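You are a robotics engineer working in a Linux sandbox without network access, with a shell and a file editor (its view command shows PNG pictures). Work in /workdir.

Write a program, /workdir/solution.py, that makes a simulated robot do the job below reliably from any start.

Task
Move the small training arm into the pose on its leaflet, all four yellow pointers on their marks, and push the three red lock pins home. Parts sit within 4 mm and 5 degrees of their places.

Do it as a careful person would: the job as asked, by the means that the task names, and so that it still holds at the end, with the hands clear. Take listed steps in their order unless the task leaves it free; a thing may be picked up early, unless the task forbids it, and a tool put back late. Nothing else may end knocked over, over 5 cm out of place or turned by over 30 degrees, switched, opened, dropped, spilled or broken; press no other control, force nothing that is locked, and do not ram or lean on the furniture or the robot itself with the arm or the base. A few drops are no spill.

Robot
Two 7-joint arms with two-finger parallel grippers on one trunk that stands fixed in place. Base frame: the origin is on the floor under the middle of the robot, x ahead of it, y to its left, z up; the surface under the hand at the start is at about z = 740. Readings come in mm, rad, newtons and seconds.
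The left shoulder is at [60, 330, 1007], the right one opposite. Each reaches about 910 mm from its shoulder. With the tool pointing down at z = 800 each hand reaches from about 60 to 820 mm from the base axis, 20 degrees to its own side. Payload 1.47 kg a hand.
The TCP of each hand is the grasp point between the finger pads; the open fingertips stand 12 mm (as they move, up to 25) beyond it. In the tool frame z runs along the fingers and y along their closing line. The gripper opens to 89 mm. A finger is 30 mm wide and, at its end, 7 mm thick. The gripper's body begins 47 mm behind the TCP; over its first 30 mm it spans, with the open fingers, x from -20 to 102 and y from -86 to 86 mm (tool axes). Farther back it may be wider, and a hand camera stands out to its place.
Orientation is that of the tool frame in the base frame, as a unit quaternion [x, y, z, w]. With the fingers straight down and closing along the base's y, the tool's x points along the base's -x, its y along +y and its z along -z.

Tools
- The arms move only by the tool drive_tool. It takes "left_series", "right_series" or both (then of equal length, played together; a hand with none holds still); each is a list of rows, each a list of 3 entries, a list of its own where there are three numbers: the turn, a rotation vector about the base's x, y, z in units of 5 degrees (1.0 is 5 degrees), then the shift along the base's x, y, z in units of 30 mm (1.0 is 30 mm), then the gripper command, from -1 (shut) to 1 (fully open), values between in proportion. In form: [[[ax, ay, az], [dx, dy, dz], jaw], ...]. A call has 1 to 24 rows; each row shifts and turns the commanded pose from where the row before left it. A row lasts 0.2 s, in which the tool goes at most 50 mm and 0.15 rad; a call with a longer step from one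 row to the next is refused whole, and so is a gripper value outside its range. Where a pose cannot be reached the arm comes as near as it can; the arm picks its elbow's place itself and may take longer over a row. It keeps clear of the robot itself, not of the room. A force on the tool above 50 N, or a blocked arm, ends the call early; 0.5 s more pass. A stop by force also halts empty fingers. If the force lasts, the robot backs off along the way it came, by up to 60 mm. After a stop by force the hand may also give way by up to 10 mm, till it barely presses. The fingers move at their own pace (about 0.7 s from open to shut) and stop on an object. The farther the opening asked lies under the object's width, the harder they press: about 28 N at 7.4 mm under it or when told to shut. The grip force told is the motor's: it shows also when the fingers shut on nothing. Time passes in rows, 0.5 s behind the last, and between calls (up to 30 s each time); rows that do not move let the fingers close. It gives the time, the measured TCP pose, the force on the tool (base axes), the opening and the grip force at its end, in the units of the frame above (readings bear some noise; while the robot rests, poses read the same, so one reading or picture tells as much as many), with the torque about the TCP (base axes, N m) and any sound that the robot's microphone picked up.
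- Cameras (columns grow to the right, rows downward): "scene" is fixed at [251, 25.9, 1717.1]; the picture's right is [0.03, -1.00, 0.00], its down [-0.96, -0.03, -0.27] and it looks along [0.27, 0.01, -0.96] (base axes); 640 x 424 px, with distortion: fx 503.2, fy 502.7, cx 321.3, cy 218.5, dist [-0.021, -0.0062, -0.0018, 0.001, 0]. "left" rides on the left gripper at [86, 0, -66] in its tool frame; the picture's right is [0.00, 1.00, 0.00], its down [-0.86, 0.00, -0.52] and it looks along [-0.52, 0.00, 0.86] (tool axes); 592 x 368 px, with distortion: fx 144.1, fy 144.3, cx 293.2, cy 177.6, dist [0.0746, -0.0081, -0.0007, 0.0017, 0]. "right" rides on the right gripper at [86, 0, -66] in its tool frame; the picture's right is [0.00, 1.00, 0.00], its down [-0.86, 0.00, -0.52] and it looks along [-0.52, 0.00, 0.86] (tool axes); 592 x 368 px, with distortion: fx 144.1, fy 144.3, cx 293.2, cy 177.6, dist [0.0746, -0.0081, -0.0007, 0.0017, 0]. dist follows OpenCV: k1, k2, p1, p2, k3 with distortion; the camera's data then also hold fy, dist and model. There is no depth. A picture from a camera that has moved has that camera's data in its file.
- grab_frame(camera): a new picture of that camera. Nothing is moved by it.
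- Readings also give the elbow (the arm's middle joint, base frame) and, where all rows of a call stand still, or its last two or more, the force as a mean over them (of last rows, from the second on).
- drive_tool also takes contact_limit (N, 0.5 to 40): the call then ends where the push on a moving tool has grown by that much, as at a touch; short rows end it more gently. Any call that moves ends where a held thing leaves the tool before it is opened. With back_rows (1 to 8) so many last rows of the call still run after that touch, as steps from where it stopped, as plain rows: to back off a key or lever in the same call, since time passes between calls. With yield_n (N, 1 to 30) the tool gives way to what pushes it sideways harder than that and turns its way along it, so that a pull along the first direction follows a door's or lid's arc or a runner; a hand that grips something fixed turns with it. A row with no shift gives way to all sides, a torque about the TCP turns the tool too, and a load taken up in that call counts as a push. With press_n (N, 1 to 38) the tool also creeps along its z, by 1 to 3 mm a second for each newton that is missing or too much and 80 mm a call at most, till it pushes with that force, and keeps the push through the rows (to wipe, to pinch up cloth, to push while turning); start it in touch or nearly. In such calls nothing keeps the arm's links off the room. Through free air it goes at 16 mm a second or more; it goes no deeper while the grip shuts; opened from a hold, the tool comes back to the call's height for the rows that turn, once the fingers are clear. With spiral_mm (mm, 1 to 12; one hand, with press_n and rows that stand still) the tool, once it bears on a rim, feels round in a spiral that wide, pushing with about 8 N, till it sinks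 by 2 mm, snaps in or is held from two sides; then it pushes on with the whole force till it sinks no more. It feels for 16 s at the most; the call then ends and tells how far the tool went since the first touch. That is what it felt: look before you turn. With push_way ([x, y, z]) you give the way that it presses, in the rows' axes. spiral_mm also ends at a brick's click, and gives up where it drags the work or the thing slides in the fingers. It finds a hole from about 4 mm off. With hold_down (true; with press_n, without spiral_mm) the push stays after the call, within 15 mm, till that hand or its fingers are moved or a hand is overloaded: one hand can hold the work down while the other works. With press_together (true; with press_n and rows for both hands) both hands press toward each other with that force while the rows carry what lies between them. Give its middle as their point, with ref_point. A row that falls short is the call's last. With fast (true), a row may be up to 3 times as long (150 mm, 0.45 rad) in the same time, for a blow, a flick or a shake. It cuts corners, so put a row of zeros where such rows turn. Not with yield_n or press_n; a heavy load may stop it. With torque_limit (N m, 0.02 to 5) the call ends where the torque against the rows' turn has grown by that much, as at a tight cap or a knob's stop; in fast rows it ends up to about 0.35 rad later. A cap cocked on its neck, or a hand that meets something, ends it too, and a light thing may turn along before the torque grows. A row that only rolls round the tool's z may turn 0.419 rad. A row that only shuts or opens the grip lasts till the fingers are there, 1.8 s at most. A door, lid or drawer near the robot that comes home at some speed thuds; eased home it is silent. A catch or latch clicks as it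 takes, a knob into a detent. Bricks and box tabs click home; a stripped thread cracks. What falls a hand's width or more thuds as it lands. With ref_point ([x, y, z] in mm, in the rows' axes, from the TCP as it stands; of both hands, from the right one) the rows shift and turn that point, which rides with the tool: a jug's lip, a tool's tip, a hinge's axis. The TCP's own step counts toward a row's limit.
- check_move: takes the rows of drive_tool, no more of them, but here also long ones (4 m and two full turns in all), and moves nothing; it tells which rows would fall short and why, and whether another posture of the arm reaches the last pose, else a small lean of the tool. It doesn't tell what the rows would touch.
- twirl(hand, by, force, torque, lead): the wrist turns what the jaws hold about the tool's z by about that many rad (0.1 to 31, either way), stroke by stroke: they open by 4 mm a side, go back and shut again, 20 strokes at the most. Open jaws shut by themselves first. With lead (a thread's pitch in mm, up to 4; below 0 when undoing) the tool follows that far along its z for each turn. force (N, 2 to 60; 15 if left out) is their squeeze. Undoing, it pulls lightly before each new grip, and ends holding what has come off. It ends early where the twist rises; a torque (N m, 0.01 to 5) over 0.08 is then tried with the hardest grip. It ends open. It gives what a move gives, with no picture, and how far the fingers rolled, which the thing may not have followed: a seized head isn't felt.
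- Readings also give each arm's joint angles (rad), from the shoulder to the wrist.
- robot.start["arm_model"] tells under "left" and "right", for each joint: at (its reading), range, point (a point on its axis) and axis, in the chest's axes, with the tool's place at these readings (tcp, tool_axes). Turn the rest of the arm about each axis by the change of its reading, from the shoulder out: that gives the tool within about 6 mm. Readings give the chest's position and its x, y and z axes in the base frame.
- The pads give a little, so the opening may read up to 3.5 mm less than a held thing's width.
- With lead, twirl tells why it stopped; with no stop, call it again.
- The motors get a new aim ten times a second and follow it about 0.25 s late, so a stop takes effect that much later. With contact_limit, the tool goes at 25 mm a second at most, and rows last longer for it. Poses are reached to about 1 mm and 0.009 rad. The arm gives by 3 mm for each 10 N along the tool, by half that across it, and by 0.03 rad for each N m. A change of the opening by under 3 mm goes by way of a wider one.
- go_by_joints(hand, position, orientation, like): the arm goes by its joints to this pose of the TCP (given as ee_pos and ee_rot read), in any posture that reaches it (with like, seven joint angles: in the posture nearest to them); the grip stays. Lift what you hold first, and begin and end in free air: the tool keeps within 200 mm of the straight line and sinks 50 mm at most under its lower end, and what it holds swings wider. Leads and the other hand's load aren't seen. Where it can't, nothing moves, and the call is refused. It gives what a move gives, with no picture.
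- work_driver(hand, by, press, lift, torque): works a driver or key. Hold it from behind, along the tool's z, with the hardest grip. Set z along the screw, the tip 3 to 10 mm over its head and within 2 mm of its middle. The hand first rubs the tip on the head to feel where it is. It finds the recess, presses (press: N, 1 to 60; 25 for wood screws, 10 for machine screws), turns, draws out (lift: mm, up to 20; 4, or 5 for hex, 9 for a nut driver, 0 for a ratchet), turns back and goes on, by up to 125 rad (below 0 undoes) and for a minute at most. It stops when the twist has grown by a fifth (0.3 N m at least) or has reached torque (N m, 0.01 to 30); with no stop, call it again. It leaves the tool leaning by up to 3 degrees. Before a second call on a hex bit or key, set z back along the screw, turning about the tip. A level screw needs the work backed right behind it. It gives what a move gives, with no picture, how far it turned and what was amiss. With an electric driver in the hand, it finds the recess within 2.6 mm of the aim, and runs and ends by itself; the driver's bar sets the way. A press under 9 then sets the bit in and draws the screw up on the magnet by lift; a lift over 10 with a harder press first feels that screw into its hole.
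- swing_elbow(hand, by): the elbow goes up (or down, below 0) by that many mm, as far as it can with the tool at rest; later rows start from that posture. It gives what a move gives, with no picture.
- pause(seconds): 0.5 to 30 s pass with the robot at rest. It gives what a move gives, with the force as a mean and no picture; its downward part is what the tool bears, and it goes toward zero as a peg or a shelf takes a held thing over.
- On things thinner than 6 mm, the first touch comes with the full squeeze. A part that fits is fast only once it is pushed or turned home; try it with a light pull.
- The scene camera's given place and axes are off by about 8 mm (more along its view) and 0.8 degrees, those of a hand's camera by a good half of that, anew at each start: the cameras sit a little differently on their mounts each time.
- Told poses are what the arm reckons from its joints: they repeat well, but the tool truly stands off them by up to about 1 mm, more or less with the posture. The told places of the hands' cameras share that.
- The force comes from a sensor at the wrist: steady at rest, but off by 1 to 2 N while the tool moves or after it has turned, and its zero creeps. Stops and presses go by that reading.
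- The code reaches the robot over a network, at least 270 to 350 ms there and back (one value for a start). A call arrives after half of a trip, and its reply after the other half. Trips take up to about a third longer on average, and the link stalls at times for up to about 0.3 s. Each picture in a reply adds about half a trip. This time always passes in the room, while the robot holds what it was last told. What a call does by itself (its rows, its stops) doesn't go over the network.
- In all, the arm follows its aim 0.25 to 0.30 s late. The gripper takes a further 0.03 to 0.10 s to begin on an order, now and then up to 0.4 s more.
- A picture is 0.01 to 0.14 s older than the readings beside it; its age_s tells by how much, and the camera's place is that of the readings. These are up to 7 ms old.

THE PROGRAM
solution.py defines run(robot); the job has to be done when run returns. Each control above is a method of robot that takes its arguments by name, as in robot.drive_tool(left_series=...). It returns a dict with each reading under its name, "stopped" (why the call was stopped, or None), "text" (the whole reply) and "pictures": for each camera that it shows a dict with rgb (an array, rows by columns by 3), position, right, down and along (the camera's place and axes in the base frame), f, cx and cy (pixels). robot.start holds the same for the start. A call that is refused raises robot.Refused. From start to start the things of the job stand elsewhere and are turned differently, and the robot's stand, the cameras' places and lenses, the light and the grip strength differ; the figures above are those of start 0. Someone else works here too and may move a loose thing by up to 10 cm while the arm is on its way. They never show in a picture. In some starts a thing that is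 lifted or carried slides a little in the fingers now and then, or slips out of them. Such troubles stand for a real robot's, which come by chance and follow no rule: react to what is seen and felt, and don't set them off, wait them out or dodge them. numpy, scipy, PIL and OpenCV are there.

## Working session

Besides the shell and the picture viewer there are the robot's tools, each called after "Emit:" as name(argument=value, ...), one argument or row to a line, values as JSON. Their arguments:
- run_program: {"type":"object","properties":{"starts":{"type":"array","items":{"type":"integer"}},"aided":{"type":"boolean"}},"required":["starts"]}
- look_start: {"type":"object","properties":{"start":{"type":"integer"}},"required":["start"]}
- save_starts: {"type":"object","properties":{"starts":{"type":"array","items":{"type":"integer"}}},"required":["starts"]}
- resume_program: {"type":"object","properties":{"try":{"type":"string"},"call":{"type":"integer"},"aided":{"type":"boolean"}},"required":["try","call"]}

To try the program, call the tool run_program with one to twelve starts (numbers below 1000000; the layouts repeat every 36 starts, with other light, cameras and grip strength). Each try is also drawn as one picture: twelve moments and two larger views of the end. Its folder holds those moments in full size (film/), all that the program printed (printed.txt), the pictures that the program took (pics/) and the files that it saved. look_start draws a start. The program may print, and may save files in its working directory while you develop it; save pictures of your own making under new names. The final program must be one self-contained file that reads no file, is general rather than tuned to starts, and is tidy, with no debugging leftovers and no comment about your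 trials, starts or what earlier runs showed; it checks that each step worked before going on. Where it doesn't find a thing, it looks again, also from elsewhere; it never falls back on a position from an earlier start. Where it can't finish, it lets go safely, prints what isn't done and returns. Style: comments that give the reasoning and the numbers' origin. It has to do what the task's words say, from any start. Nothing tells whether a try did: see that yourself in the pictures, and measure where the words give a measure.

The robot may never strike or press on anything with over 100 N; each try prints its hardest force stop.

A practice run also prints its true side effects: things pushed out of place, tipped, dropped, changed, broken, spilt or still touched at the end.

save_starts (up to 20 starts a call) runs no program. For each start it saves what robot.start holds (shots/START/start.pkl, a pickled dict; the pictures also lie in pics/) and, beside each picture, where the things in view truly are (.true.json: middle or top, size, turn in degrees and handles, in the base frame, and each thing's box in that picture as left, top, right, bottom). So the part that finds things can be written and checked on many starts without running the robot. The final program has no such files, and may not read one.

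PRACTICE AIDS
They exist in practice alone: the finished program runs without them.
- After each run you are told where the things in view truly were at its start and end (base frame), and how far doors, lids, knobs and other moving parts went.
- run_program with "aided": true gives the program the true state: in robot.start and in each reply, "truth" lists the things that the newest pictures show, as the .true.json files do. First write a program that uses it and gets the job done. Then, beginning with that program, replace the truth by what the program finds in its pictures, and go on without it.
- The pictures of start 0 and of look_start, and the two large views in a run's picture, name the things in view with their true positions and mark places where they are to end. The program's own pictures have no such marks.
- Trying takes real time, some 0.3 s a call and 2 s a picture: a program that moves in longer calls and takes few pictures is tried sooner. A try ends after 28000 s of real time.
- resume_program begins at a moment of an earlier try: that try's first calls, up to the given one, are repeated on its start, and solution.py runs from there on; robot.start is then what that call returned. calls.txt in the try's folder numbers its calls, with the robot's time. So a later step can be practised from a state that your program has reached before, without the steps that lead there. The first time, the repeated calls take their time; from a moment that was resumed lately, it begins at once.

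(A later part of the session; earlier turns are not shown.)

```bash
cd /workdir && cat src/c2_find.py
```

```text
# ---------------------------------------------------------------- finding things

def tint(colours, mix):
    """A mix of red, green and blue as a share of the brightness, so that shade hardly matters."""
    return colours @ np.asarray(mix, np.float32) / (colours.sum(-1) + 30)


# Each of these tells, from 0 to 1, how well colours match a material.

def yellow(colours):
    return np.clip(np.minimum(tint(colours, WARM), tint(colours, (0, 1, -1))) / 0.25, 0, 1)


def green(colours):
    return np.clip(np.minimum(tint(colours, (-1, 1, 0)), tint(colours, (0, 1, -1))) / 0.15, 0, 1)


def orange(colours):
    return np.clip(np.minimum(tint(colours, (1, -1, 0)), 3 * tint(colours, (0, 1, -1))) / 0.2, 0, 1)


def black(colours):
    return np.clip((100 - colours.max(-1)) / 60, 0, 1)


def mat(colours):
    blue = np.minimum(tint(colours, (-1, 0, 1)), 3 * tint(colours, (0, -1, 1)))
    return np.clip((blue - 0.05) / 0.03, 0, 1)


def paper(colours):
    return (1 - mat(colours)) * np.clip((colours.min(-1) - 70) / 40, 0, 1)


def is_red(colours):
    return (tint(colours, (1, -1, 0)) > 0.15) & (tint(colours, (1, -3, 2)) > 0.12)


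def summed(views, points, measure):
    """The sum, over the views that show each point, of a measure of its colour."""
    total = 0.0
    for view in views:
        pixels = view.pixels(points)
        total = total + view.shows(pixels) * measure(view.colours(pixels))
    return total


def grid(*axes):
    return np.array(list(itertools.product(*axes)), float)


def ring(count):
    return np.array([heading(360 * i / count) for i in range(count)])


def find_mount(views):
    """How a hand camera truly sits, from where it sees its own black fingers. Gives a Fit."""
    fingers, view = views[0].gripper, views[0].with_fingers()
    # What stays dark while the hand moves is the gripper.
    view.rgb = np.max([each.rgb for each in views], axis=0)

    def model(error):
        view.mount(error)
        return fingers

    trace = Trace(view, model(np.zeros(6)), [], 1)

    def contrast(error):
        pixels = view.pixels(trace.points(model(error)))
        inner, outer = (view.colours(pixels + aside * trace.across) @ LIGHT for aside in (-2.5, 2.5))
        return np.sum(np.minimum(outer, 100) - np.minimum(inner, 100))

    shifts = range(-12, 13, 2)
    guess = max(grid(shifts, shifts, range(-12, 13, 4), [0], [0], [0]), key=contrast)
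    # The task gives half a degree for the mount's turn; its shift is left to the picture.
    return Fit([view], model, guess, np.diag([5, 5, 5, 0.5, 0.5, 0.5]) ** 2, 3)


def dial_places(views):
    """Where the dial may stand, the likeliest first: circles with a rim all round and no mat inside."""
    middles = grid(range(400, 900, 6), range(-550, 350, 6), [TABLE + 46])
    score = 0.0
    for view in views:
        inner, outer = (view.pixels(middles[:, None] + radius * ring(24)) for radius in (92, 109))
        colours, shown = view.colours(inner), view.shows(inner)
        rim = view.shows(outer) * np.clip((colours - view.colours(outer)) @ GREY / 20, -1, 1)
        score = score + np.sum(shown * (rim - mat(colours)), 1)
    for _ in range(12):
        best = middles[score.argmax()]
        yield best[:2]
        score[np.linalg.norm(middles - best, axis=1) < 10] = -np.inf


def find_angles(views, stand):
    """Rough joint angles: those that put the coloured parts on their colours."""
    def score(frames, link, spots, measure):
        points = np.array([place(frame[link], spots) for frame in frames])
        return summed(views, points, measure).mean(-1)

    tried = [np.arange(low, high + 1, 4) for low, high in JOINT_RANGES]
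    frames = [link_frames(stand, [angle, 0, 0, 0]) for angle in tried[0]]
    first = tried[0][score(frames, TURNTABLE, grid((60, 70, 80), (-8, 0, 8), [57]), yellow).argmax()]
    pairs = grid(tried[1], tried[2])
    frames = [link_frames(stand, [first, *pair, 0]) for pair in pairs]
    claws = [place(turn(z=angle), grid((32, 42, 60), (-5, 5), (-8, 8))) for angle in tried[3]]
    links = (score(frames, FOREARM, 29 * ring(8), black) + score(frames, CLAW, 19 * ring(8), black)
             + score(frames, FOREARM, grid((45, 55, 65), [9], (-6, 6)), green))
    total = links[:, None] + score(frames, CLAW, claws, orange)
    pair, last = np.unravel_index(total.argmax(), total.shape)
    return np.array([first, *pairs[pair], tried[3][last]])


def find_leaflet(views, stand):
    """A frame on the leaflet's foot, with x pointing behind it: the line where mat meets paper."""
    feet = [shift(stand[0] + back, stand[1] + 200, TABLE) @ turn(z=yaw)
            for back, yaw in grid(range(60, 260, 3), range(-12, 13, 2))]
    before, behind = (np.array([place(foot, grid(xs, range(-100, 200, 10), [0])) for foot in feet])
                      for xs in ((-10, -4), (3, 8)))
    meeting = summed(views, before, mat) * summed(views, behind, paper)
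    return feet[meeting.mean(1).argmax()]


def red_patches(view):
    """The pixels of each patch in the pins' red. The claw's orange has more green than blue."""
    labels, count = ndimage.label(is_red(cv2.GaussianBlur(view.rgb, (0, 0), 0.6)))
    sizes = np.bincount(labels.ravel())
    return [labels == label for label in range(1, count + 1) if sizes[label] >= 8]


def overlap(a, b):
    return np.count_nonzero(a & b) / max(np.count_nonzero(a | b), 1)


def lying_pin(middle, yaw):
    """The frame of a pin whose head has this middle."""
    return shift(*middle) @ turn(z=yaw) @ shift(HEAD_LENGTH / 2)


def loose_heads(view, arm):
    """The middles of the pins' heads that lie on the mat or the dial, each with its red patch."""
    seated = ndimage.binary_dilation(view.silhouette(arm.pins()), iterations=4)
    heads = []
    for patch in red_patches(view):
        pixel = np.array(ndimage.center_of_mass(patch)[::-1])
        middle = view.on_level(pixel, TABLE + DIAL_HEIGHT + HEAD_RADIUS)
        if np.linalg.norm(middle[:2] - arm.stand[:2]) > 95:
            middle = view.on_level(pixel, TABLE + HEAD_RADIUS)
            around = view.pixels(middle + 35 * ring(16))
            around = around[view.shows(around)]
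            if not len(around) or mat(view.colours(around)).mean() < 0.35:
                continue            # a print on a leaflet, or a part of the kit on the next table
        size = patch.sum() / max(view.silhouette([pin_head(lying_pin(middle, 0))]).sum(), 1)
        # The motor trainer's leads, one of them red, begin 220 mm right of the training arm.
        if 0.2 < size < 2.2 and middle[1] > arm.stand[1] - 220 and not (patch & seated).any():
            heads.append((middle, patch))
    return heads


def shank_contrast(view, pin):
    """How much the place of this pin's shank differs in colour from what lies to both sides."""
    points = place(pin, grid(range(4, 17, 2), (-7, 0, 7), [0])).reshape(-1, 3, 3)
    pixels = view.pixels(points)
    seen = view.shows(pixels[:, 1]) & ~view.hidden(points[:, 1] - 3 * pin[:3, 0], [pin_head(pin)])
    colours = view.colours(pixels[seen])
    return np.linalg.norm(colours[:, ::2] - colours[:, 1:2], axis=2).min(1).sum() / max(seen.sum(), 2)


def study_pin(view, arm, near):
    """The frame of the pin that lies near a point, and how plainly its shank shows; or None."""
    heads = [head for head in loose_heads(view, arm) if np.linalg.norm(head[0] - near) < 35]
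    if not heads:
        return None, 0
    middle, patch = min(heads, key=lambda head: np.linalg.norm(head[0] - near))

    def model(numbers):
        return [pin_head(lying_pin([*numbers[:2], middle[2]], numbers[2]))]

    def likeness(numbers):
        return overlap(view.silhouette(model(numbers)), patch)

    guess = max(grid(middle[:1], middle[1:2], range(0, 180, 6)), key=likeness)
    x, y, yaw = Fit([view], model, guess, np.diag([3, 3, 8]) ** 2, 4, arm.solids()).numbers
    if likeness([x, y, yaw]) < 0.6:
        return None, 0
    pins = [lying_pin([x, y, middle[2]], yaw + end) for end in (0, 180)]
    contrasts = [shank_contrast(view, pin) for pin in pins]
    return pins[np.argmax(contrasts)], np.ptp(contrasts)


class TrainingArm:
    """Where the training arm stands and how it is bent, kept up to date from the right camera.

    The camera's mount is fitted along with it, so every view from a new side betters both.
    """

    ON_EDGES = 0.5      # a right fit has two thirds of its outline on edges, a wrong one a third

    def __init__(self, views, mount):
        self.locked = []
        self.doubt = block_diag(np.diag([8, 8, 1, 5, 6, 8, 10, 20]) ** 2, mount.doubt)
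        for middle in dial_places(views):
            stand = [*middle, 0, 0]
            angles = find_angles([view.mount(mount.numbers) for view in views], stand)
            self.stand, self.angles, self.mount = np.array(stand), angles, mount.numbers
            if self.refine(views, reach=14):
                return
        raise Trouble("the training arm is not in sight")

    def refine(self, views, reach=4, hiders=()):
        """Takes in new views. Gives False, and changes nothing, if they do not show the arm so."""
        def model(numbers):
            for view in views:
                view.mount(numbers[8:])
            return arm_solids(numbers[:4], numbers[4:8])

        # Told poses are off by some tenths of a mm, each posture its own way, and any joint may
        # have given a little since the last look.
        doubt = self.doubt + np.diag([0.4, 0.4, 0.4, 0.03, 0.5, 0.7, 0.7, 1.5] + [0.01] * 6) ** 2
        fit = Fit(views, model, np.r_[self.stand, self.angles, self.mount], doubt, reach,
                  [*self.pins(), *hiders])
        if fit.share() < self.ON_EDGES:
            return False
        self.stand, self.angles, self.mount = np.split(fit.numbers, [4, 8])
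        self.doubt = fit.doubt
        return True

    def turned(self, joint, angle):
        """Notes that a joint was turned to about this angle."""
        self.angles[joint] = angle
        self.doubt[4 + joint, 4 + joint] += 3.0 ** 2

    def frame(self, link, joint=0, angle=None):
        """A link's frame, as it is or as it would be with one joint at another angle."""
        angles = self.angles.copy()
        if angle is not None:
            angles[joint] = angle
        return link_frames(self.stand, angles)[link]

    def seat(self, name):
        link, seat = SEATS[name]
        return self.frame(link) @ seat

    def pins(self):
        return [pin_head(self.seat(name)) for name in self.locked]

    def solids(self, before_link=CLAW + 1):
        links = [part[0] for part in ARM_PARTS.values()]
        return [solid for solid, link in zip(arm_solids(self.stand, self.angles), links)
                if link < before_link] + self.pins()
```

```bash
cd /workdir && cat src/d_robot.py; cat dev/wrap.py dev/rp.py dev/lg.py dev/t5.py
```

```text
# ---------------------------------------------------------------- the robot's arms

FULL_OPENING = 89.0                 # from the task

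# Balls (x, y, z, radius; tool frame) that cover the hand's outline as a camera sees it from the
# side: gripper body, flange with its knob, last link, the box on the back, the camera's stalk.
HAND_BALLS = np.array([
    (0, 27, -72, 27), (0, -27, -72, 27), (0, 0, -72, 27), (0, 18, -105, 34), (0, -18, -105, 34),
    (0, 0, -140, 46), (0, 0, -177, 43), (0, -45, -166, 14), (0, 0, -215, 43), (0, 0, -255, 45),
    (-44, 0, -94, 21), (-44, 0, -110, 21), (60, 0, -110, 12), (94, 0, -84, 25)], float)


def finger_balls(opening):
    """Balls round the fingers' ends (the first eight), their knuckles and their levers."""
    side, tip = opening / 2, fingertip(opening)
    ends = [(x, s * (side + out), tip - back, r) for out, back, r in ((3.5, 6, 6), (6, 22, 8))
            for x in (-9, 9) for s in (-1, 1)]
    levers = [(0, s * (side + out), tip - back, r)
              for out, back, r in ((10, 48, 16), (41, 75, 13)) for s in (-1, 1)]
    return np.array(ends + levers, float)


def rotations(axis, angles):
    cross = np.cross(np.eye(3), axis)
    angles = angles[:, None, None]
    return np.eye(3) + np.sin(angles) * cross + (1 - np.cos(angles)) * (cross @ cross)


class Limb:
    """Kinematics of one robot arm, for many postures (rows of 7 angles in rad) at once."""

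    def __init__(self, start, side):
        model = start["arm_model"][side]
        axes = np.array(start["chest axes"])
        chest = pose_from(start["chest position"], axes[2], axes[0])
        tool_axes = np.array(model["tool_axes"])
        self.known_at = np.array(model["at"])
        self.low, self.high = np.array(model["range"]).T
        self.points = place(chest, model["point"])
        self.axes = unit(model["axis"]) @ chest[:3, :3].T
        self.tool = chest @ pose_from(model["tcp"], tool_axes[2], tool_axes[0])
        # The rolling joints of the two arms count opposite ways.
        self.sense = np.where(np.arange(7) % 2, 1.0, np.sign(self.axes[0, 2]))

    def forward(self, q):
        """The tool's poses, and a point on each joint's axis with that axis."""
        count = len(q)
        spin, way = np.tile(np.eye(3), (count, 1, 1)), np.zeros((count, 3))
        points, axes = np.empty((2, count, 7, 3))
        for j in range(7):
            points[:, j] = spin @ self.points[j] + way
            axes[:, j] = spin @ self.axes[j]
            spin = spin @ rotations(self.axes[j], q[:, j] - self.known_at[j])
            way = points[:, j] - spin @ self.points[j]
        poses = np.tile(np.eye(4), (count, 1, 1))
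        poses[:, :3, :3], poses[:, :3, 3] = spin, way
        return poses @ self.tool, points, axes

    def toward(self, q, goals, rounds):
        """Postures for the goals by the least joint motion, which is how drive_tool picks them.

        Also gives what is left of the way, in mm, with 1 rad counted as 300 mm.
        """
        for done in range(rounds + 1):
            poses, points, axes = self.forward(q)
            spin = Rotation.from_matrix(goals[:, :3, :3] @ poses[:, :3, :3].transpose(0, 2, 1))
            error = np.hstack([(goals[:, :3, 3] - poses[:, :3, 3]) / 300, spin.as_rotvec()])
            if done == rounds:
                return q, 300 * np.linalg.norm(error, axis=1)
            slope = np.concatenate([np.cross(axes, poses[:, None, :3, 3] - points) / 300, axes], 2)
            square = slope.transpose(0, 2, 1) @ slope + 1e-3 * np.eye(6)
            change = (slope @ np.linalg.solve(square, error[..., None]))[..., 0]
            change /= np.maximum(1, np.abs(change).max(1, keepdims=True) / 0.4)
            q = np.clip(q + change, self.low, self.high)

    def seeds(self, goal):
        """Rough postures for a goal: the elbow up, the wrist straight or rolled either way."""
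        wrist = place(goal, [0, 0, -247]) - self.points[0]
        bearing = np.arctan2(wrist[1], wrist[0])
        wrists = [(0, 0.6, 0), (0, 0.6, 2), (0, 0.6, -2), (2, 1, -2), (-2, 1, 2)]
        return np.array([(bearing, 0.3, 0, 2.0, *w) for w in wrists]) * self.sense

    def slack(self, q):
        """How far (rad) the postures are from a joint's end, a stretched or a folded elbow."""
        ends = np.minimum(q - self.low, self.high - q).min(-1)
        # The arm is straight at 0.4 rad of the elbow; past 3.0 the wrist meets the shoulder.
        return np.minimum(ends, np.minimum(q[..., 3] - 0.5, 3.0 - q[..., 3]))

    def balls(self, q, opening):
        """Middles and radii of balls that cover the fingers, the hand and the arm."""
        poses, points, axes = self.forward(q)
        hand = np.vstack([finger_balls(opening), HAND_BALLS])
        middles = hand[:, :3] @ poses[:, :3, :3].transpose(0, 2, 1) + poses[:, None, :3, 3]
        elbow, wrist = points[:, 3], points[:, 5]
        back = axes[:, 4] * np.sign(np.sum(axes[:, 4] * (elbow - wrist), 1, keepdims=True))
        arm = [(wrist + 30 * axes[:, 5], 45), (wrist - 30 * axes[:, 5], 45),
               (wrist + 70 * back, 55), (wrist + 150 * back, 55),
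               ((wrist + 150 * back + elbow) / 2, 85), (elbow, 95)]
        middles = np.concatenate([middles, np.stack([m for m, _ in arm], 1)], 1)
        return middles, np.concatenate([hand[:, 3], [r for _, r in arm]])


class Hand:
    """One arm with its gripper: plans its ways, drives it and keeps its readings."""

    WAY_STEPS = 24                  # poses at which a way through free air is checked
    # A way may bow upward, or up and back toward the robot, to pass round things.
    BOWS = np.array([(0, 0, 0), (0, 0, 70), (-70, 0, 40), (-110, 0, 130)], float)

    def __init__(self, robot, side, readings):
        self.robot, self.side, self.readings = robot, side, readings
        self.limb = Limb(robot.start, side)
        self.aim = self.pose()      # rows count from the commanded pose, not the measured one
        self.opening = FULL_OPENING
        self.mount = np.zeros(6)
        self.camera = np.linalg.inv(self.aim) @ camera_pose(robot.start["pictures"][side])

    def reading(self, name):
        return np.array(self.readings[f"{self.side}_{name}"])

    def pose(self):
        pose = shift(*self.reading("ee_pos"))
        pose[:3, :3] = Rotation.from_quat(self.reading("ee_rot")).as_matrix()
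        return pose

    def width(self):
        return float(self.reading("gripper_width"))

    def posture(self):
        return self.reading("joint angles")

    def as_solids(self):
        middles, radii = self.limb.balls(self.posture()[None], self.opening)
        return [Solid(shift(*m), AXIS, AXIS, (-r - 30, r + 30), r + 30)
                for m, r in zip(middles[0], radii) if r > 15]

    def look(self):
        picture = self.robot.grab_frame(camera=self.side)["pictures"][self.side]
        return View(picture, self).mount(self.mount)

    def drive(self, poses, **options):
        """One row for each pose. Gives why the robot stopped, or None."""
        jaw = 2 * self.opening / FULL_OPENING - 1
        for first in range(0, len(poses), 24):
            rows = []
            for pose in poses[first:first + 24]:
                way, spin = step_between(self.aim, pose)
                rows.append([(spin / 5).tolist(), (way / 30).tolist(), jaw])
                self.aim = pose
            reply = self.robot.drive_tool(**{f"{self.side}_series": rows}, **options)
            self.readings.update(reply)
            if reply["stopped"] or "press_n" in options:
                self.aim = self.pose()
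                return reply["stopped"]
        return None

    def move(self, *poses, mm=40.0, degrees=7.5, **options):
        """Straight from pose to pose, in rows of at most so many mm and degrees."""
        fine, lengths = [self.aim], [0.0]
        for pose in poses:
            way, spin = step_between(fine[-1], pose)
            length = max(np.linalg.norm(way) / mm, np.linalg.norm(spin) / degrees, 1e-6)
            count = int(np.ceil(10 * length))
            fine += blend(fine[-1], pose, count)
            lengths += [length / count] * count
        covered = np.cumsum(lengths)
        marks = np.linspace(0, covered[-1], int(np.ceil(covered[-1])) + 1)[1:]
        return self.drive([fine[np.abs(covered - mark).argmin()] for mark in marks], **options)

    def grip(self, opening):
        """Sets the fingers and gives the opening that they reach."""
        self.opening = opening
        self.drive([self.aim])
        return self.width()

    def travel(self, *poses, **options):
        """A move through free air, which has to arrive."""
        stopped = self.move(*poses, **options)
        way, spin = step_between(self.pose(), poses[-1])
        if stopped or np.linalg.norm(way) > 6 or np.linalg.norm(spin) > 3:
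            raise Trouble(f"the {self.side} hand did not arrive: {stopped or 'it fell short'}")

    def clearance(self, q, solids, opening, first_ball=0):
        """The least gap between the solids and the arm, for postures q[..., 7]."""
        middles, radii = self.limb.balls(q.reshape(-1, 7), opening)
        gaps = distance_to(solids, middles[:, first_ball:]) - radii[first_ball:]
        # The arm's own column, 130 mm thick, counts for all but the balls at the elbow.
        column = Solid(shift(*self.limb.points[0]), AXIS, AXIS, (-270, 60), 75)
        own = column.distance(middles[:, :-3]) - radii[:-3]
        return np.minimum(gaps.min(1), own.min(1)).reshape(q.shape[:-1])

    def rehearse(self, q, paths):
        """The postures along paths[n, step] from q[n], and the least slack on each path."""
        postures, slack = [], np.full(len(q), np.inf)
        # An arm that starts near an end may stay as near to it while it gets away.
        credit = np.maximum(0, 0.25 - self.limb.slack(q))
        for step in range(paths.shape[1]):
            before = q
            q, miss = self.limb.toward(q, paths[:, step], 2)
            smooth = (miss < 3) & (np.abs(q - before).max(1) < 0.6)
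            slack = np.minimum(slack, np.where(smooth, self.limb.slack(q) + credit, -1))
            credit = credit * 0.8
            postures.append(q)
        return np.stack(postures, 1), slack

    def ways_to(self, goal, q, start):
        """Ways to try: straight, or as the joints would go to each posture that fits the goal."""
        seeds = np.vstack([q, self.limb.seeds(goal)])
        ends, miss = self.limb.toward(seeds, np.tile(goal, (len(seeds), 1, 1)), 16)
        parts = np.arange(1, self.WAY_STEPS + 1)[:, None] / self.WAY_STEPS
        ways, taken = [], []
        for end in ends[miss < 1]:
            if all(np.abs(end - other).max() > 0.7 for other in taken):
                taken.append(end)
                ways.append(self.limb.forward(q + parts * (end - q))[0])
        if not ways:
            return np.empty((0, self.WAY_STEPS, 4, 4))
        ways = np.array(ways + [blend(start, goal, self.WAY_STEPS)])
        ways[:, -1] = goal
        bowed = np.repeat(ways[None], len(self.BOWS), 0)
        bowed[..., :3, 3] += self.BOWS[:, None, None] * np.sin(np.pi * parts)
        return bowed.reshape(-1, self.WAY_STEPS, 4, 4)

    def plan(self, work, solids, work_solids, opening, posture=None):
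        """A clear way to work[0] after which the arm can go through all the poses of work.

        It starts where the arm is, or in another posture. During the work the fingers' ends may
        touch things; the rest of the arm keeps off work_solids. Gives a cost, which is endless
        where there is no way, and the way.
        """
        q = self.posture() if posture is None else posture
        ways = self.ways_to(work[0], q, self.limb.forward(q[None])[0][0])
        if not len(ways):
            return np.inf, None
        steps = [pose for a, b in zip(work, work[1:]) for pose in blend(a, b, 2)] or work
        paths = np.concatenate([ways, np.tile(steps, (len(ways), 1, 1, 1))], 1)
        postures, slack = self.rehearse(np.tile(q, (len(ways), 1)), paths)
        # Short ways are best, far from the joints' ends, that leave the elbow high.
        costs = (np.abs(np.diff(postures, axis=1)).max(2).sum(1) + 15 * np.maximum(0, 0.55 - slack)
                 - self.limb.forward(postures[:, -1])[1][:, 3, 2] / 60)
        count = np.arange(self.WAY_STEPS)
        gap_now = self.clearance(q, solids, opening)
        for i in np.argsort(costs):
            if slack[i] < 0.15:
                continue
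            room = self.clearance(postures[i, self.WAY_STEPS:], work_solids, opening, 8).min()
            if room < 4:
                continue
            gaps = self.clearance(postures[i, :self.WAY_STEPS], solids, opening)
            # 30 mm of air on the way, which a held pin's shank needs; less only near its ends.
            needed = np.minimum(30, np.minimum(gap_now + count, gaps[-1] + count[::-1]) - 2)
            if gaps[-1] > 8 and (gaps >= needed).all():
                return costs[i] + 0.15 * max(0, 25 - room), list(ways[i])
        return np.inf, None




# ======== development wrapper ========
import pickle, time, traceback
np.set_printoptions(precision=1, suppress=True, linewidth=200)
_LOG, _T = [], [0]
def note(*a):
    with open('notes.txt', 'a') as f: print('%5.0f' % _T[0], len(_LOG), *[round(float(x), 2) if isinstance(x, (float, np.floating)) else x for x in a], file=f)
class _Spy:
    def __init__(s, r): s.r = r; s.start = r.start; s.Refused = r.Refused
    def __getattr__(s, n):
        def call(**k):
            try: x = getattr(s.r, n)(**k)
            except s.Refused as e: note('REFUSED', n, e); raise
            _LOG.append((n, k, x)); _T[0] = x.get('time_s', _T[0])
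            if x['stopped'] and 'changed by as much' not in x['stopped']: note('STOP', x['stopped'][:150])
            if 'heard' in x['text']: note([l for l in x['text'].split('\n') if 'heard' in l])
            return x
        return call
def _trace(cls, name, show):
    f = getattr(cls, name)
    def g(s, *a, **k):
        try: r = f(s, *a, **k)
        except Trouble as e: note(name, 'TROUBLE', e); raise
        note(name, *show(s, r, *a)); return r
    setattr(cls, name, g)
def _pin(p): return [] if p is None else [p[:3, 3], np.degrees(np.arctan2(p[1, 0], p[0, 0]))]
def _truth():
    n = {t['name']: t.get('now') for t in _LOG[-1][2].get('truth', [])}
    return [n.get(k) for k in ['training arm turntable', 'blue upper arm', 'green forearm', 'orange claw']] if n else ''
_share = Fit.share
def _sh(s, *a): _sh.last = _share(s, *a); return _sh.last
Fit.share = _sh
_trace(TrainingArm, 'refine', lambda s, r, v, *a: (len(v), r, _sh.last, s.stand, s.angles, s.mount, _truth()))
_trace(Job, 'turn_joint', lambda s, r, *a: a)
_trace(Job, 'find_pin', lambda s, r, *a: _pin(r))
_trace(Job, 'pick', lambda s, r, h, p, g: (h.side, len(g), r is not None))
_trace(Job, 'lay_down', lambda s, r, *a: _pin(r))
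_trace(Job, 'insert', lambda s, r, n, *a: (n, r))
_run = run
def run(robot):
    t = time.process_time()
    try: _run(_Spy(robot))
    finally:
        note('cpu', time.process_time() - t); pickle.dump((robot.start, _LOG), open('log.pkl', 'wb'))
import sys,pickle,time,glob
exec(''.join(open('/workdir/src/'+f).read() for f in ['a_geom.py','b_model.py','c_vision.py','c2_find.py','d_robot.py','e_job.py']))
from lg import load,mont
np.set_printoptions(precision=2,suppress=True,linewidth=200)
def note(*a): print(*a)
class R:
    def __init__(s,st): s.start=st
def views(run):
    "index (as in notes) -> View, mounted roughly"
    st,L=load(run);rd=dict(st);H={c:Hand(R(st),c,rd) for c in('left','right')};V={}
    for i,(n,k,x) in enumerate(L):
        if n=='grab_frame':
            c=k['camera'];V[i+1]=View(x['pictures'][c],H.get(c));V[i+1].truth=x.get('truth');V[i+1].w=H[c].width()
        else: rd.update(x)
    import re
    rows=[l for l in open(glob.glob(f'/workdir/runs/{int(run):03d}_*')[0]+'/notes.txt') if ' refine ' in l and 'True' in l]
    arm=TrainingArm.__new__(TrainingArm);arm.locked=[]
    if rows: arm.stand,arm.angles,arm.mount=[np.array(g.split(),float) for g in re.findall(r'\[([^\]]*)\]',rows[-1])[:3]]
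    else: arm.mount=find_mount([v for v in V.values() if v.side=='right'][:1]).numbers
    lm=find_mount([v for v in V.values() if v.side=='left'][:1]).numbers
    for v in V.values(): v.mount(arm.mount if v.side=='right' else lm)
    return V,arm
import sys,glob,pickle
from mont import *
def load(run):
    return pickle.load(open(glob.glob(f'/workdir/runs/{int(run):03d}_*')[0]+'/log.pkl','rb'))
if __name__=='__main__':
    st,L=load(sys.argv[1]);ims=[]
    for i in range(int(sys.argv[2]),min(len(L),int(sys.argv[3]))):
        if L[i][0]=='grab_frame':
            im=np.ascontiguousarray(list(L[i][2]['pictures'].values())[0]['rgb'][:330,:592,::-1]);cv2.putText(im,str(i+1),(3,14),0,.5,(0,255,255),1);ims.append(im)
    mont(ims,'/tmp/a.png',3,None,1)
from rp import *
V,arm=views(13);arm.locked=['turntable']
for i in (95,98,101,103,105,108):
    v=V[i];print(i,[p.sum() for p in red_patches(v)])
    for m,p in loose_heads(v,arm):
        pin,c=study_pin(v,arm,m);print('  ',m,p.sum(),None if pin is None else (pin[:3,3],np.degrees(np.arctan2(pin[1,0],pin[0,0])).round(),overlap(v.silhouette([pin_head(pin)]),p)),c)
L=find_leaflet([V[i] for i in (4,7) if i in V],arm.stand);print(L,list(V))
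v=V[93]
for px,z in [((425,225),740),((415,258),740),((520,330),740)]: print(v.on_level(np.array(px,float),z))
```

```bash
cd /workdir && cat src/e_job.py
```

```text
# ---------------------------------------------------------------- grips and viewpoints

def low_grip(lean):
    """The tool over the origin with its fingers' lowest corners at z = 0, leaning toward -x.

    The camera is on the side of -x, and the fingers, 30 mm wide, close along y.
    """
    return shift(z=15 * abs(np.sin(np.radians(lean)))) @ turn(y=180 - lean) @ shift(z=-fingertip(0))


def front_grip(along, depth, lean, roll):
    """The tool in a link's frame, coming from the scales' side and closing across the link."""
    return shift(along, 0, depth) @ turn(y=lean) @ turn(z=roll) @ shift(z=-fingertip(0))


def tool_turn(azimuth, dip, roll):
    """The fingers point this way; at a roll of 0 the camera is on top."""
    return pose_from([0, 0, 0], heading(azimuth, dip), heading(azimuth, dip - 90)) @ turn(z=roll)


# For each joint: the link that is held to turn it, the opening to come with, and the grips, best
# first. Each link is held where no drum is in the way, so that only its own joint is loaded.
HOLDS = [
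    (TURNTABLE, 42, [shift(69, 0, DIAL_HEIGHT + 2) @ turn(z=spin) @ low_grip(lean)
                     for spin, lean in ((180, 15), (180, 25), (0, -25), (0, -35))]),
    (UPPER_ARM, 45, [front_grip(53, -7, lean, roll) for lean in (-30, -20) for roll in (0, 180)]),
    (FOREARM, 45, [front_grip(58, 0, lean, roll) for lean in (25, 10) for roll in (180, 0)]),
    (CLAW, 45, [front_grip(43, 6, lean, roll) for lean in (0, -15, 15) for roll in (180, 0)]),
]
# A pin's tapered tip takes up 1 mm at its bush with ease: 0.7 degrees on the dial, 2 at the drums.
TOLERANCES = np.array([0.7, 1.2, 1.2, 2.0])

PIN_OPENING = 32.0                  # leaves 8 mm to each side of a head
# At this lean the gripper's body stays behind the head's front, and the pads still hold its length.
INSERTING_LEAN = 15
# How the hand may be rolled about each pin: away from the links that stand over it.
ROLLS = {"turntable": (0, -25, 25, -45, 45), "shoulder": (45, 60, 30, 75), "elbow": (60, 80, 45, 100)}


def pin_grip(lean, reverse=0):
    """The tool in the frame of a lying pin, the fingers at its head and 1 mm over the table."""
    return shift(-HEAD_LENGTH / 2, 0, 1 - HEAD_RADIUS) @ turn(z=reverse) @ low_grip(lean)


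# ---------------------------------------------------------------- the job

class Job:
    # High, near the robot and out to the side, where a hand is in nobody's way and sees the bench.
    RESTS = {"left": shift(370, 480, 1060) @ tool_turn(-20, 70, 180),
             "right": shift(390, -380, 1060) @ tool_turn(20, 70, 180)}

    def __init__(self, robot):
        self.robot = robot
        readings = dict(robot.start)
        self.left, self.right = Hand(robot, "left", readings), Hand(robot, "right", readings)
        self.rest_postures = {}
        self.walls = []
        self.arm = None
        self.overview = []

    # ---- getting about

    def obstacles(self, hand, floor, before_link=CLAW + 1):
        other = self.left if hand is self.right else self.right
        table = Solid(np.eye(4), (-500, 2000), (-2000, 2000), (0, TABLE + floor))
        return [table, *self.walls, *other.as_solids(), *(self.arm.solids(before_link) if self.arm else [])]

    def best_plan(self, hand, works, opening, moving=CLAW + 1, posture=None):
        """The number of the work that the hand can do most easily and the way to it, or None."""
        # On the way, the table counts as 30 mm higher: the pins' rack and loose things lie on it.
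        on_way, at_work = self.obstacles(hand, 30), self.obstacles(hand, 0, moving)
        plans = [hand.plan(work, on_way, at_work, opening, posture) for work in works]
        best = np.argmin([cost + 0.3 * i for i, (cost, _) in enumerate(plans)])
        return (best, plans[best][1]) if plans[best][1] else None

    def reach(self, hand, works, opening=None, moving=CLAW + 1):
        """Goes to the first pose of one of the works and gives its number; None if none can be done."""
        opening = hand.opening if opening is None else opening
        plan = self.best_plan(hand, works, opening, moving)
        if not plan and self.best_plan(hand, works, opening, moving, self.rest_postures[hand.side]):
            self.rest(hand, unwind=True)
            plan = self.best_plan(hand, works, opening, moving)
        if not plan:
            return None
        hand.opening = opening
        hand.travel(*plan[1])
        return plan[0]

    def rest(self, hand, unwind=False):
        """Takes a hand to its rest, and if asked back into its first posture there."""
        pose = self.RESTS[hand.side]
        if np.linalg.norm(hand.aim[:3, 3] - pose[:3, 3]) > 10:
            rolled = [[pose @ turn(z=roll)] for roll in (0, 90, -90, 180)]
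            plan = self.best_plan(hand, rolled, hand.opening)
            if not plan:
                raise Trouble(f"the {hand.side} hand has no clear way back")
            hand.travel(*plan[1])
        if unwind:
            hand.readings.update(self.robot.go_by_joints(
                hand=hand.side, position=pose[:3, 3].tolist(), like=self.rest_postures[hand.side].tolist(),
                orientation=Rotation.from_matrix(pose[:3, :3]).as_quat().tolist()))
            hand.aim = pose

    def look_at(self, hand, target, distance, directions):
        """A view of a point, from the easiest of these (azimuth, dip) directions; or None."""
        # The point is put 20 degrees off the camera's axis, where the fingers do not hide it.
        aimed = np.linalg.inv(shift(*place(hand.camera @ turn(x=20), [0, 0, distance])))
        works = [[shift(*target) @ tool_turn(*direction, roll) @ aimed]
                 for direction in directions for roll in (130, -130, 45, -45)]
        for first in range(0, len(works), 4):
            if self.reach(hand, works[first:first + 4]) is not None:
                return hand.look()
        return None

    # ---- finding the training arm

    def survey(self):
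        mounts, views = {}, {}
        for hand in (self.left, self.right):
            views[hand] = [View(self.robot.start["pictures"][hand.side], hand)]
            self.rest(hand)
            self.rest_postures[hand.side] = hand.posture()
            views[hand].append(hand.look())
            mounts[hand] = find_mount(views[hand])
            hand.mount = mounts[hand].numbers
        views = views[self.right]
        # Lookouts high over the near half of the table; more of them only if the arm is not found.
        for y in (-120, -300, 40, -450):
            if self.reach(self.right, [[shift(470, y, 1060) @ tool_turn(0, 70, roll)]
                                       for roll in (150, -150, 110, -110)]) is None:
                continue
            views.append(self.right.look())
            try:
                self.arm = TrainingArm(views, mounts[self.right])
                break
            except Trouble:
                continue
        else:
            raise Trouble("the training arm was not found")
        self.right.mount = self.arm.mount
        # The leaflet leans back by 36 degrees; the boards beside it stand no nearer. The room's
        # wall runs along the right end of the bench, 635 mm from the training arm.
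        leaflet = find_leaflet(views, self.arm.stand) @ turn(y=36)
        self.walls = [Solid(leaflet, (0, 400), (-1500, 1500), (-100, 340)),
                      Solid(shift(y=self.arm.stand[1] - 635), (-500, 2000), (-500, 0), (0, 3000))]
        self.measure()

    def measure(self):
        """Reads all four joints from close views of the dial, the two drums and the wrist."""
        arm = self.arm
        facing = arm.stand[3] + arm.angles[0] / 2
        sights = [(place(arm.frame(BASE), [60, 0, DIAL_HEIGHT]), 170, [(35, 60), (20, 45)]),
                  (place(arm.frame(UPPER_ARM), [80, 0, -20]), 190, [(facing + 15, 35), (facing + 25, 50)]),
                  (place(arm.frame(CLAW), [0, 0, -12]), 170, [(facing + 25, 30), (facing + 40, 40)])]
        views = [view for view in (self.look_at(self.right, *sight) for sight in sights) if view]
        if not views or not (arm.refine(views) or arm.refine(views, reach=12)):
            raise Trouble("the training arm's joints could not be read")
        self.right.mount = arm.mount

    # ---- posing it

    def turn_joint(self, joint, goal):
        """Grips a link and carries it along its arc until its joint is at the goal."""
        hand, arm = self.right, self.arm
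        link, opening, grips = HOLDS[joint]
        away = shift(z=-45)

        def arc(grip, start, end):
            angles = np.linspace(start, end, int(abs(end - start) / 6) + 2)
            return [arm.frame(link, joint, angle) @ grip for angle in angles]

        arcs = [arc(grip, arm.angles[joint], goal) for grip in grips]
        chosen = self.reach(hand, [[a[0] @ away, *a, a[-1] @ away] for a in arcs], opening, link)
        if chosen is None:
            raise Trouble(f"the {JOINT_NAMES[joint]} is out of reach")
        arm.refine([hand.look()])
        poses = arc(grips[chosen], arm.angles[joint], goal)
        try:
            hand.travel(poses[0] @ away, poses[0], contact_limit=6)
            if not 17 < hand.grip(10) < 27:         # the links are 20 to 24 mm wide
                raise Trouble(f"the grip for the {JOINT_NAMES[joint]} missed")
            stopped = hand.move(*poses[1:], mm=6, degrees=4)
            # The joint's friction holds the hand back by a millimetre or two: aim that much farther.
            lag = local(poses[-1], hand.pose()[:3, 3])[1]
            if stopped or abs(lag) > 6:
                raise Trouble(f"the {JOINT_NAMES[joint]} does not turn freely")
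            hand.move(poses[-1] @ shift(y=-lag), mm=1)
            arm.turned(joint, goal)
        finally:
            hand.grip(opening)
            hand.move(hand.aim @ away)
        arm.refine([hand.look()])

    def pose_arm(self):
        goals = ON_MARKS.copy()
        for round_ in range(4):
            off = np.abs(self.arm.angles - ON_MARKS) > TOLERANCES
            if not off.any():
                return
            for joint in np.flatnonzero(off):
                if round_:
                    goals[joint] += np.clip(ON_MARKS[joint] - self.arm.angles[joint], -3, 3) * 0.7
                self.turn_joint(joint, goals[joint])
            self.measure()

    # ---- fetching a pin

    def find_pin(self):
        """The frame of a loose pin. Looks over the mat from more and more sides, then closely."""
        x, y = self.arm.stand[:2]
        lookouts = [(self.right, (x - 90, y + 220), 380, [(10, 65), (35, 55)]),
                    (self.left, (x - 30, y + 300), 350, [(-30, 60), (-10, 50)]),
                    (self.right, (x - 60, y - 60), 330, [(30, 65), (10, 50)]),
                    (self.right, (x - 250, y + 150), 330, [(20, 85), (30, 70)]),
                    (self.left, (x + 30, y + 130), 260, [(-70, 45), (-50, 45)])]
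        self.overview = []
        for hand, spot, distance, directions in lookouts:
            view = self.look_with([hand], [*spot, TABLE], distance, directions)
            if not view:
                continue
            self.overview.append(view)
            for middle in sorted((head[0] for head in loose_heads(view, self.arm)), key=lambda m: m[1]):
                for directions in ([(20, 80), (30, 60), (0, 50)], [(-40, 60), (60, 55)]):
                    close = self.look_with([self.right, self.left], middle, 185, directions)
                    pin, plainness = study_pin(close, self.arm, middle) if close else (None, 0)
                    if plainness > 10:
                        return pin
        raise Trouble("no loose pin is in sight")

    def look_with(self, hands, *sight):
        for hand in hands:
            self.rest(self.left if hand is self.right else self.right)
            view = self.look_at(hand, *sight)
            if view:
                return view
        return None

    def pick(self, hand, pin, grips):
        """Picks a pin up. Gives the tool's pose in the pin's frame, or None if no grip is in reach."""
        self.rest(self.left if hand is self.right else self.right)
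        chosen = self.reach(hand, [[shift(z=70) @ pin @ grip, pin @ grip] for grip in grips], PIN_OPENING)
        if chosen is None:
            return None
        for height in (25, 12):     # it may have been moved meanwhile, so look on the way down
            seen, _ = study_pin(hand.look(), self.arm, place(pin, [-HEAD_LENGTH / 2, 0, 0]))
            if seen is not None and seen[:3, 0] @ pin[:3, 0] < 0:
                seen = seen @ shift(-HEAD_LENGTH) @ turn(z=180)
            if seen is None or not alike(seen, pin, 6, 12):
                hand.travel(shift(z=70) @ pin @ grips[chosen])
                raise Trouble("the pin is no longer where it was")
            pin = seen
            hand.travel(shift(z=height) @ pin @ grips[chosen], contact_limit=4)
        pose = pin @ grips[chosen]
        # The fingers feel for the table, since only 7 mm of them reach past the pin's axis.
        hand.move(shift(z=-5) @ pose, mm=2, contact_limit=3)
        touch = hand.pose()[2, 3]
        hand.move(shift(z=1.5) @ hand.aim)
        grip = shift(z=hand.pose()[2, 3] - touch - 1) @ grips[chosen]
        note('touch', touch - pose[2, 3], hand.pose()[2, 3] - touch)
        gripped = touch < pose[2, 3] + 3 and 13 < hand.grip(0) < 18
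        if not gripped:
            hand.grip(PIN_OPENING)
        hand.travel(shift(z=70) @ pose, mm=20)
        if not gripped:
            raise Trouble("the fingers missed the pin")
        return grip

    def lay_down(self, hand, grip):
        """Lays the held pin on free mat, where the right hand can take it for inserting."""
        spots = grid((470, 420, 520), (-60, 0, -120, 60, -180, 120), [TABLE])
        around = spots[:, None] + np.vstack([radius * ring(16) for radius in (10, 25, 40, 55)])
        free = (summed(self.overview, around, mat) > 0.5).mean(1) > 0.97
        for spot in spots[free & (spots[:, 1] > self.arm.stand[1] - 130)]:
            pins = [lying_pin(spot + HEAD_RADIUS * UP, yaw) for yaw in (90, 50, 130, -60)]
            chosen = self.reach(hand, [[shift(z=70) @ pin @ grip, pin @ grip] for pin in pins])
            if chosen is not None:
                pose = pins[chosen] @ grip
                hand.travel(shift(z=25) @ pose)
                hand.move(shift(z=-5) @ pose, mm=3, contact_limit=3)
                hand.move(shift(z=1) @ hand.aim)
                hand.grip(PIN_OPENING)
                hand.travel(shift(z=70) @ pose)
                return pins[chosen]
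        raise Trouble("there is no free place for the pin")

    def fetch_pin(self):
        pin = self.find_pin()
        grip = self.pick(self.right, pin, [pin_grip(INSERTING_LEAN)])
        if grip is not None:
            return grip
        grips = [pin_grip(lean, reverse) for lean in (0, -15, 20, -30, -45) for reverse in (0, 180)]
        for hand in (self.right, self.left):
            grip = self.pick(hand, pin, grips)
            if grip is not None:
                grip = self.pick(self.right, self.lay_down(hand, grip), [pin_grip(INSERTING_LEAN)])
                break
        if grip is None:
            raise Trouble("a pin lies out of reach")
        return grip

    def insert(self, name, grip):
        hand, arm = self.right, self.arm

        def pose(roll, depth):
            return arm.seat(name) @ turn(x=roll) @ shift(depth) @ grip

        hand.look()
        chosen = self.reach(hand, [[pose(roll, -60), pose(roll, 0)] for roll in ROLLS[name]])
        if chosen is None:
            raise Trouble(f"the {name}'s bush is out of reach")
        roll = ROLLS[name][chosen]
        view = hand.look()
        arm.refine([view], hiders=[pin_head(view.tool @ np.linalg.inv(grip))])
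        hand.travel(pose(roll, -26), mm=15)
        hand.look()
        f0 = hand.reading("ft_force")
        for depth in np.arange(-20, 14, 3):
            hand.move(pose(roll, depth), mm=3)
            f = (hand.reading("ft_force") - f0) @ arm.seat(name)[:3, :3]
            note(depth, local(arm.seat(name), (hand.pose() @ np.linalg.inv(grip))[:3, 3]), f, hand.readings.get("heard"), "heard" in hand.readings["text"])
            if f[0] < -22: break
        hand.move(hand.pose())
        hand.grip(PIN_OPENING)
        hand.travel(pose(roll, -60), mm=15)
        hand.look()
        arm.locked.append(name)


def alike(a, b, mm, degrees):
    way, spin = step_between(a, b)
    return np.linalg.norm(way) < mm and np.linalg.norm(spin) < degrees


def run(robot):
    job = Job(robot)
    job.survey()
    job.pose_arm()
    for name in SEATS:
        job.insert(name, job.fetch_pin())
    job.measure()
    job.rest(job.right)
```

```bash
cd /workdir && ls runs && cat runs/013*/notes.txt && cd dev && export OMP_NUM_THREADS=1 && python lg.py 13 90 110 && cat t2.py mont.py; ls ../shots/0 ../shots/0/pics; cat ../shots/0/pics/*scene.true.json | head -c 6000
```

```text
002_start1
004_start0
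005_start0
006_start8
007_start8
008_start0
009_start0
010_start0
011_start0
012_start0
013_start0
   16 7 refine 3 True 0.81 [ 625.6 -164.9   -1.1    0.5] [ 39.3  42.9 -96.   45.4] [-3.6  1.1  1.3  0.2  0.5  0.2] [40.0, 43.0, -96.0, 45.0]
   28 13 refine 3 True 0.84 [ 625.2 -164.6   -1.     0.6] [ 39.4  43.  -95.9  45.2] [-3.9  0.8  1.1  0.2  0.6  0.1] [40.0, 43.0, -96.0, 45.0]
   33 15 refine 1 True 0.74 [ 625.2 -164.7   -1.     0.6] [ 39.5  43.  -95.9  45.2] [-3.9  0.9  1.1  0.2  0.6  0.1] [40.0, 43.0, -96.0, 45.0]
   44 22 refine 1 True 0.83 [ 625.4 -165.    -0.9    0.6] [  0.3  43.1 -95.9  45.2] [-3.9  0.9  1.1  0.2  0.6  0.1] [0.4, 42.9, -96.1, 44.9]
   44 22 turn_joint 0 0.0
   52 25 refine 1 True 0.87 [ 625.6 -164.8   -0.6    0.6] [ -0.1  42.9 -95.9  45.1] [-3.9  0.9  1.1  0.2  0.6  0.1] [0.4, 42.9, -96.1, 44.9]
   64 32 refine 1 True 0.88 [ 625.6 -164.7   -0.4    0.7] [  0.3  74.5 -96.1  44.9] [-3.9  0.9  1.   0.2  0.6  0.1] [0.8, 74.6, -96.2, 44.8]
   64 32 turn_joint 1 75.0
   69 34 refine 1 True 0.87 [ 625.7 -165.1   -0.1    0.7] [  0.3  74.5 -96.1  45.3] [-3.9  0.8  1.   0.2  0.6  0.1] [0.8, 74.6, -96.2, 44.8]
   81 41 refine 1 True 0.93 [ 625.6 -165.    -0.3    0.7] [  0.3  74.4 -49.   44.9] [-3.9  0.8  1.   0.2  0.6  0.1] [0.7, 74.5, -48.9, 44.8]
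   81 41 turn_joint 2 -50.0
   85 43 refine 1 True 0.69 [ 625.6 -165.1   -0.2    0.7] [  0.2  74.5 -48.9  44.8] [-3.9  0.8  1.   0.2  0.6  0.1] [0.7, 74.5, -48.9, 44.8]
  102 51 refine 1 True 0.69 [ 625.7 -165.4    0.     0.7] [  0.2  74.9 -49.2 -59.4] [-3.9  0.8  1.   0.2  0.6  0.1] [0.7, 75.2, -49.5, -59.7]
  102 51 turn_joint 3 -60.0
  116 57 refine 3 True 0.82 [ 625.2 -164.7   -0.3    0.7] [  0.   75.2 -49.4 -59.3] [-3.9  0.8  0.7  0.2  0.5  0.1] [0.7, 75.2, -49.5, -59.7]
  131 62 find_pin [492.9 138.4 748. ] 58.55
  144 69 touch -1.73 1.0
  148 71 pick right 1 True
  156 75 refine 1 True 0.77 [ 625.  -164.6   -0.7    0.7] [  0.   75.2 -49.5 -59.3] [-3.9  0.8  0.7  0.2  0.5  0.1] [0.7, 75.2, -49.5, -59.7]
  160 78 -20 [-20.2   0.2  -0.5] [ 0.1 -0.1 -0. ] None False
  162 79 -17 [-17.2  -0.   -0.3] [ 0.2 -0.4  0.1] None False
  163 80 -14 [-13.9   0.1  -0.3] [ 0.  -0.1  0.3] None False
  164 81 -11 [-11.5   0.8  -0.1] [-2.   0.6  0.8] None False
  165 82 -8 [-8.6  0.5 -0.3] [-2.1  1.5  1. ] None False
  166 83 -5 [-5.9  0.6 -0.1] [-2.2  2.   1.5] None False
  167 84 -2 [-4.2  0.5 -0. ] [-4.2  1.2  2.7] None False
  168 85 1 [-2.2  0.5 -0.1] [-8.3  0.5  4. ] None False
  169 86 ['heard: snap']
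  169 86 4 [ 1.5  0.7 -0.1] [-6.1  0.7  2.7] snap True
  170 87 7 [ 2.1  0.7 -0.1] [-10.6  -0.5   4.5] snap False
  171 88 10 [ 2.2  0.8 -0.4] [-17.1  -2.2   6.9] snap False
  173 89 13 [ 2.3  0.9 -0.9] [-21.1  -2.9   7.7] snap False
  177 93 insert turntable None
  217 108 find_pin TROUBLE no loose pin is in sight
  217 108 cpu 16.46
from sim import *
import json
from scipy.linalg import block_diag
for s in range(24):
    r=Fake(s);d=r.start;n={}
    for c in('scene','left','right'):
        n.update({x['name']:x for x in json.load(open(f'../shots/{s}/pics/000_{c}.true.json'))['things']})
    b=np.array(n['training arm turntable']['pivot'][:2]);t=time.time()
    V=[View(d['pictures'][c],Hand(r,c,d)) for c in('right','left')]
    M=[find_mount([v]) for v in V]
    for v,m in zip(V,M): v.mount(m.numbers)
    st=np.r_[find_dial(V),0,0];a=find_angles(V,st)
    def model(x):
        V[0].mount(x[8:14]);V[1].mount(x[14:]);return arm_solids(x[:4],x[4:8])
    f=Fit(V,model,np.r_[st,a,M[0].numbers,M[1].numbers],block_diag(np.diag([8,8,1,5,6,8,10,15])**2,M[0].doubt,M[1].doubt),12)
    print(s,M[0].numbers.round(1),'%.2f %.2f'%(M[0].share(),M[1].share()),st[:2]-b,a,f.numbers[:2]-b,f.numbers[3:8].round(1),'%.2f'%f.share(),'%.1f'%(time.time()-t))
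import sys,cv2,numpy as np
def mont(files,out,cols=3,crop=None,s=2):
    ims=[]
    for f in files:
        im=cv2.imread(f) if isinstance(f,str) else f
        if crop: im=im[crop[1]:crop[3],crop[0]:crop[2]]
        im=cv2.resize(im,None,fx=s,fy=s,interpolation=cv2.INTER_CUBIC)
        if isinstance(f,str): cv2.putText(im,f.split('/')[-1],(3,14),0,.5,(0,255,255),1)
        ims.append(im)
    while len(ims)%cols: ims.append(np.zeros_like(ims[0]))
    cv2.imwrite(out,np.vstack([np.hstack(ims[i:i+cols]) for i in range(0,len(ims),cols)]))
../shots/0:
pics
start.pkl

../shots/0/pics:
000_left.json
000_left.png
000_left.true.json
000_right.json
000_right.png
000_right.true.json
000_scene.json
000_scene.png
000_scene.true.json
{"time_s": 0.0, "things": [{"name": "lock pin", "centre": [672.0, 47.0, 748.0], "size": [16.0, 16.0, 48.0], "yaw": 81.0, "tilt": 90, "foot_top_z": [740.0, 756.0], "box": [323, 133, 332, 156]}, {"name": "lock pin", "centre": [492.0, 135.0, 748.0], "size": [16.0, 16.0, 48.0], "yaw": -33.0, "tilt": 90, "foot_top_z": [740.0, 756.0], "box": [269, 222, 291, 239]}, {"name": "lock pin", "centre": [667.0, -32.0, 748.0], "size": [16.0, 16.0, 48.0], "yaw": 7.0, "tilt": 90, "foot_top_z": [740.0, 756.0], "box": [353, 144, 377, 152]}, {"name": "green forearm", "centre": [567.0, -96.0, 903.0], "moves": "turns", "axis": [0.77, 0.64, 0.0], "pivot": [571.0, -100.0, 910.0], "now": -96.0, "shut_open": [-105.0, 20.0], "box": [370, 140, 435, 209]}, {"name": "blue upper arm", "centre": [598.0, -132.0, 871.0], "moves": "turns", "axis": [0.77, 0.64, 0.0], "pivot": [625.0, -165.0, 832.0], "now": 43.0, "shut_open": [30.0, 120.0], "box": [409, 141, 452, 183]}, {"name": "orange claw", "centre": [526.0, -47.0, 829.0], "moves": "turns", "axis": [0.77, 0.64, 0.0], "pivot": [532.0, -54.0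, 831.0], "now": 45.0, "shut_open": [-80.0, 80.0], "box": [344, 187, 390, 229]}, {"name": "training arm turntable", "centre": [625.0, -166.0, 819.0], "moves": "turns", "axis": [0.0, 0.0, 1.0], "pivot": [625.0, -165.0, 790.0], "now": 40.0, "shut_open": [-60.0, 60.0], "box": [405, 131, 483, 192]}, {"name": "brass thumb nut", "centre": [455.0, 385.0, 748.0], "size": [22.0, 22.0, 16.0], "yaw": 90.0, "tilt": 0, "foot_top_z": [740.0, 756.0]}, {"name": "black lead", "centre": [525.0, -380.0, 743.0], "corners": [[476.0, -359.0, 742.0], [476.0, -401.0, 742.0], [595.0, -407.0, 746.0], [595.0, -353.0, 746.0]], "top_z": 746.0}, {"name": "blue gear motor", "centre": [555.0, 385.0, 751.0], "size": [19.0, 64.0, 22.0], "yaw": -90.0, "tilt": 0, "foot_top_z": [740.0, 762.0]}, {"name": "brass thumb nut", "centre": [449.0, 445.0, 748.0], "size": [22.0, 22.0, 16.0], "yaw": 90.0, "tilt": 0, "foot_top_z": [740.0, 756.0]}, {"name": "black plug", "centre": [622.0, -353.0, 746.0], "size": [12.0, 12.0, 54.0], "yaw": -90.0, "tilt": 90, "foot_top_z": [740.0, 752.0], "box": [520, 161, 527, 183]}, {"name": "rover wheel", "centre": [556.0, 465.0, 771.0], "size": [56.0, 56.0, 18.0], "yaw": -180.0, "tilt": 90, "foot_top_z": [742.0, 800.0]}, {"name": "radio module", "centre": [665.0, 360.0, 760.0], "size": [22.0, 34.0, 40.0], "yaw": -88.0, "tilt": 0, "foot_top_z": [740.0, 780.0], "box": [169, 132, 181, 152]}, {"name": "brass thumb nut", "centre": [455.0, 505.0, 748.0], "size": [22.0, 22.0, 16.0], "yaw": 90.0, "tilt": 0, "foot_top_z": [740.0, 756.0]}, {"name": "black plug", "centre": [622.0, -407.0, 746.0], "size": [12.0, 12.0, 54.0], "yaw": -90.0, "tilt": 90, "foot_top_z": [740.0, 752.0], "box": [546, 162, 554, 173]}]}
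```

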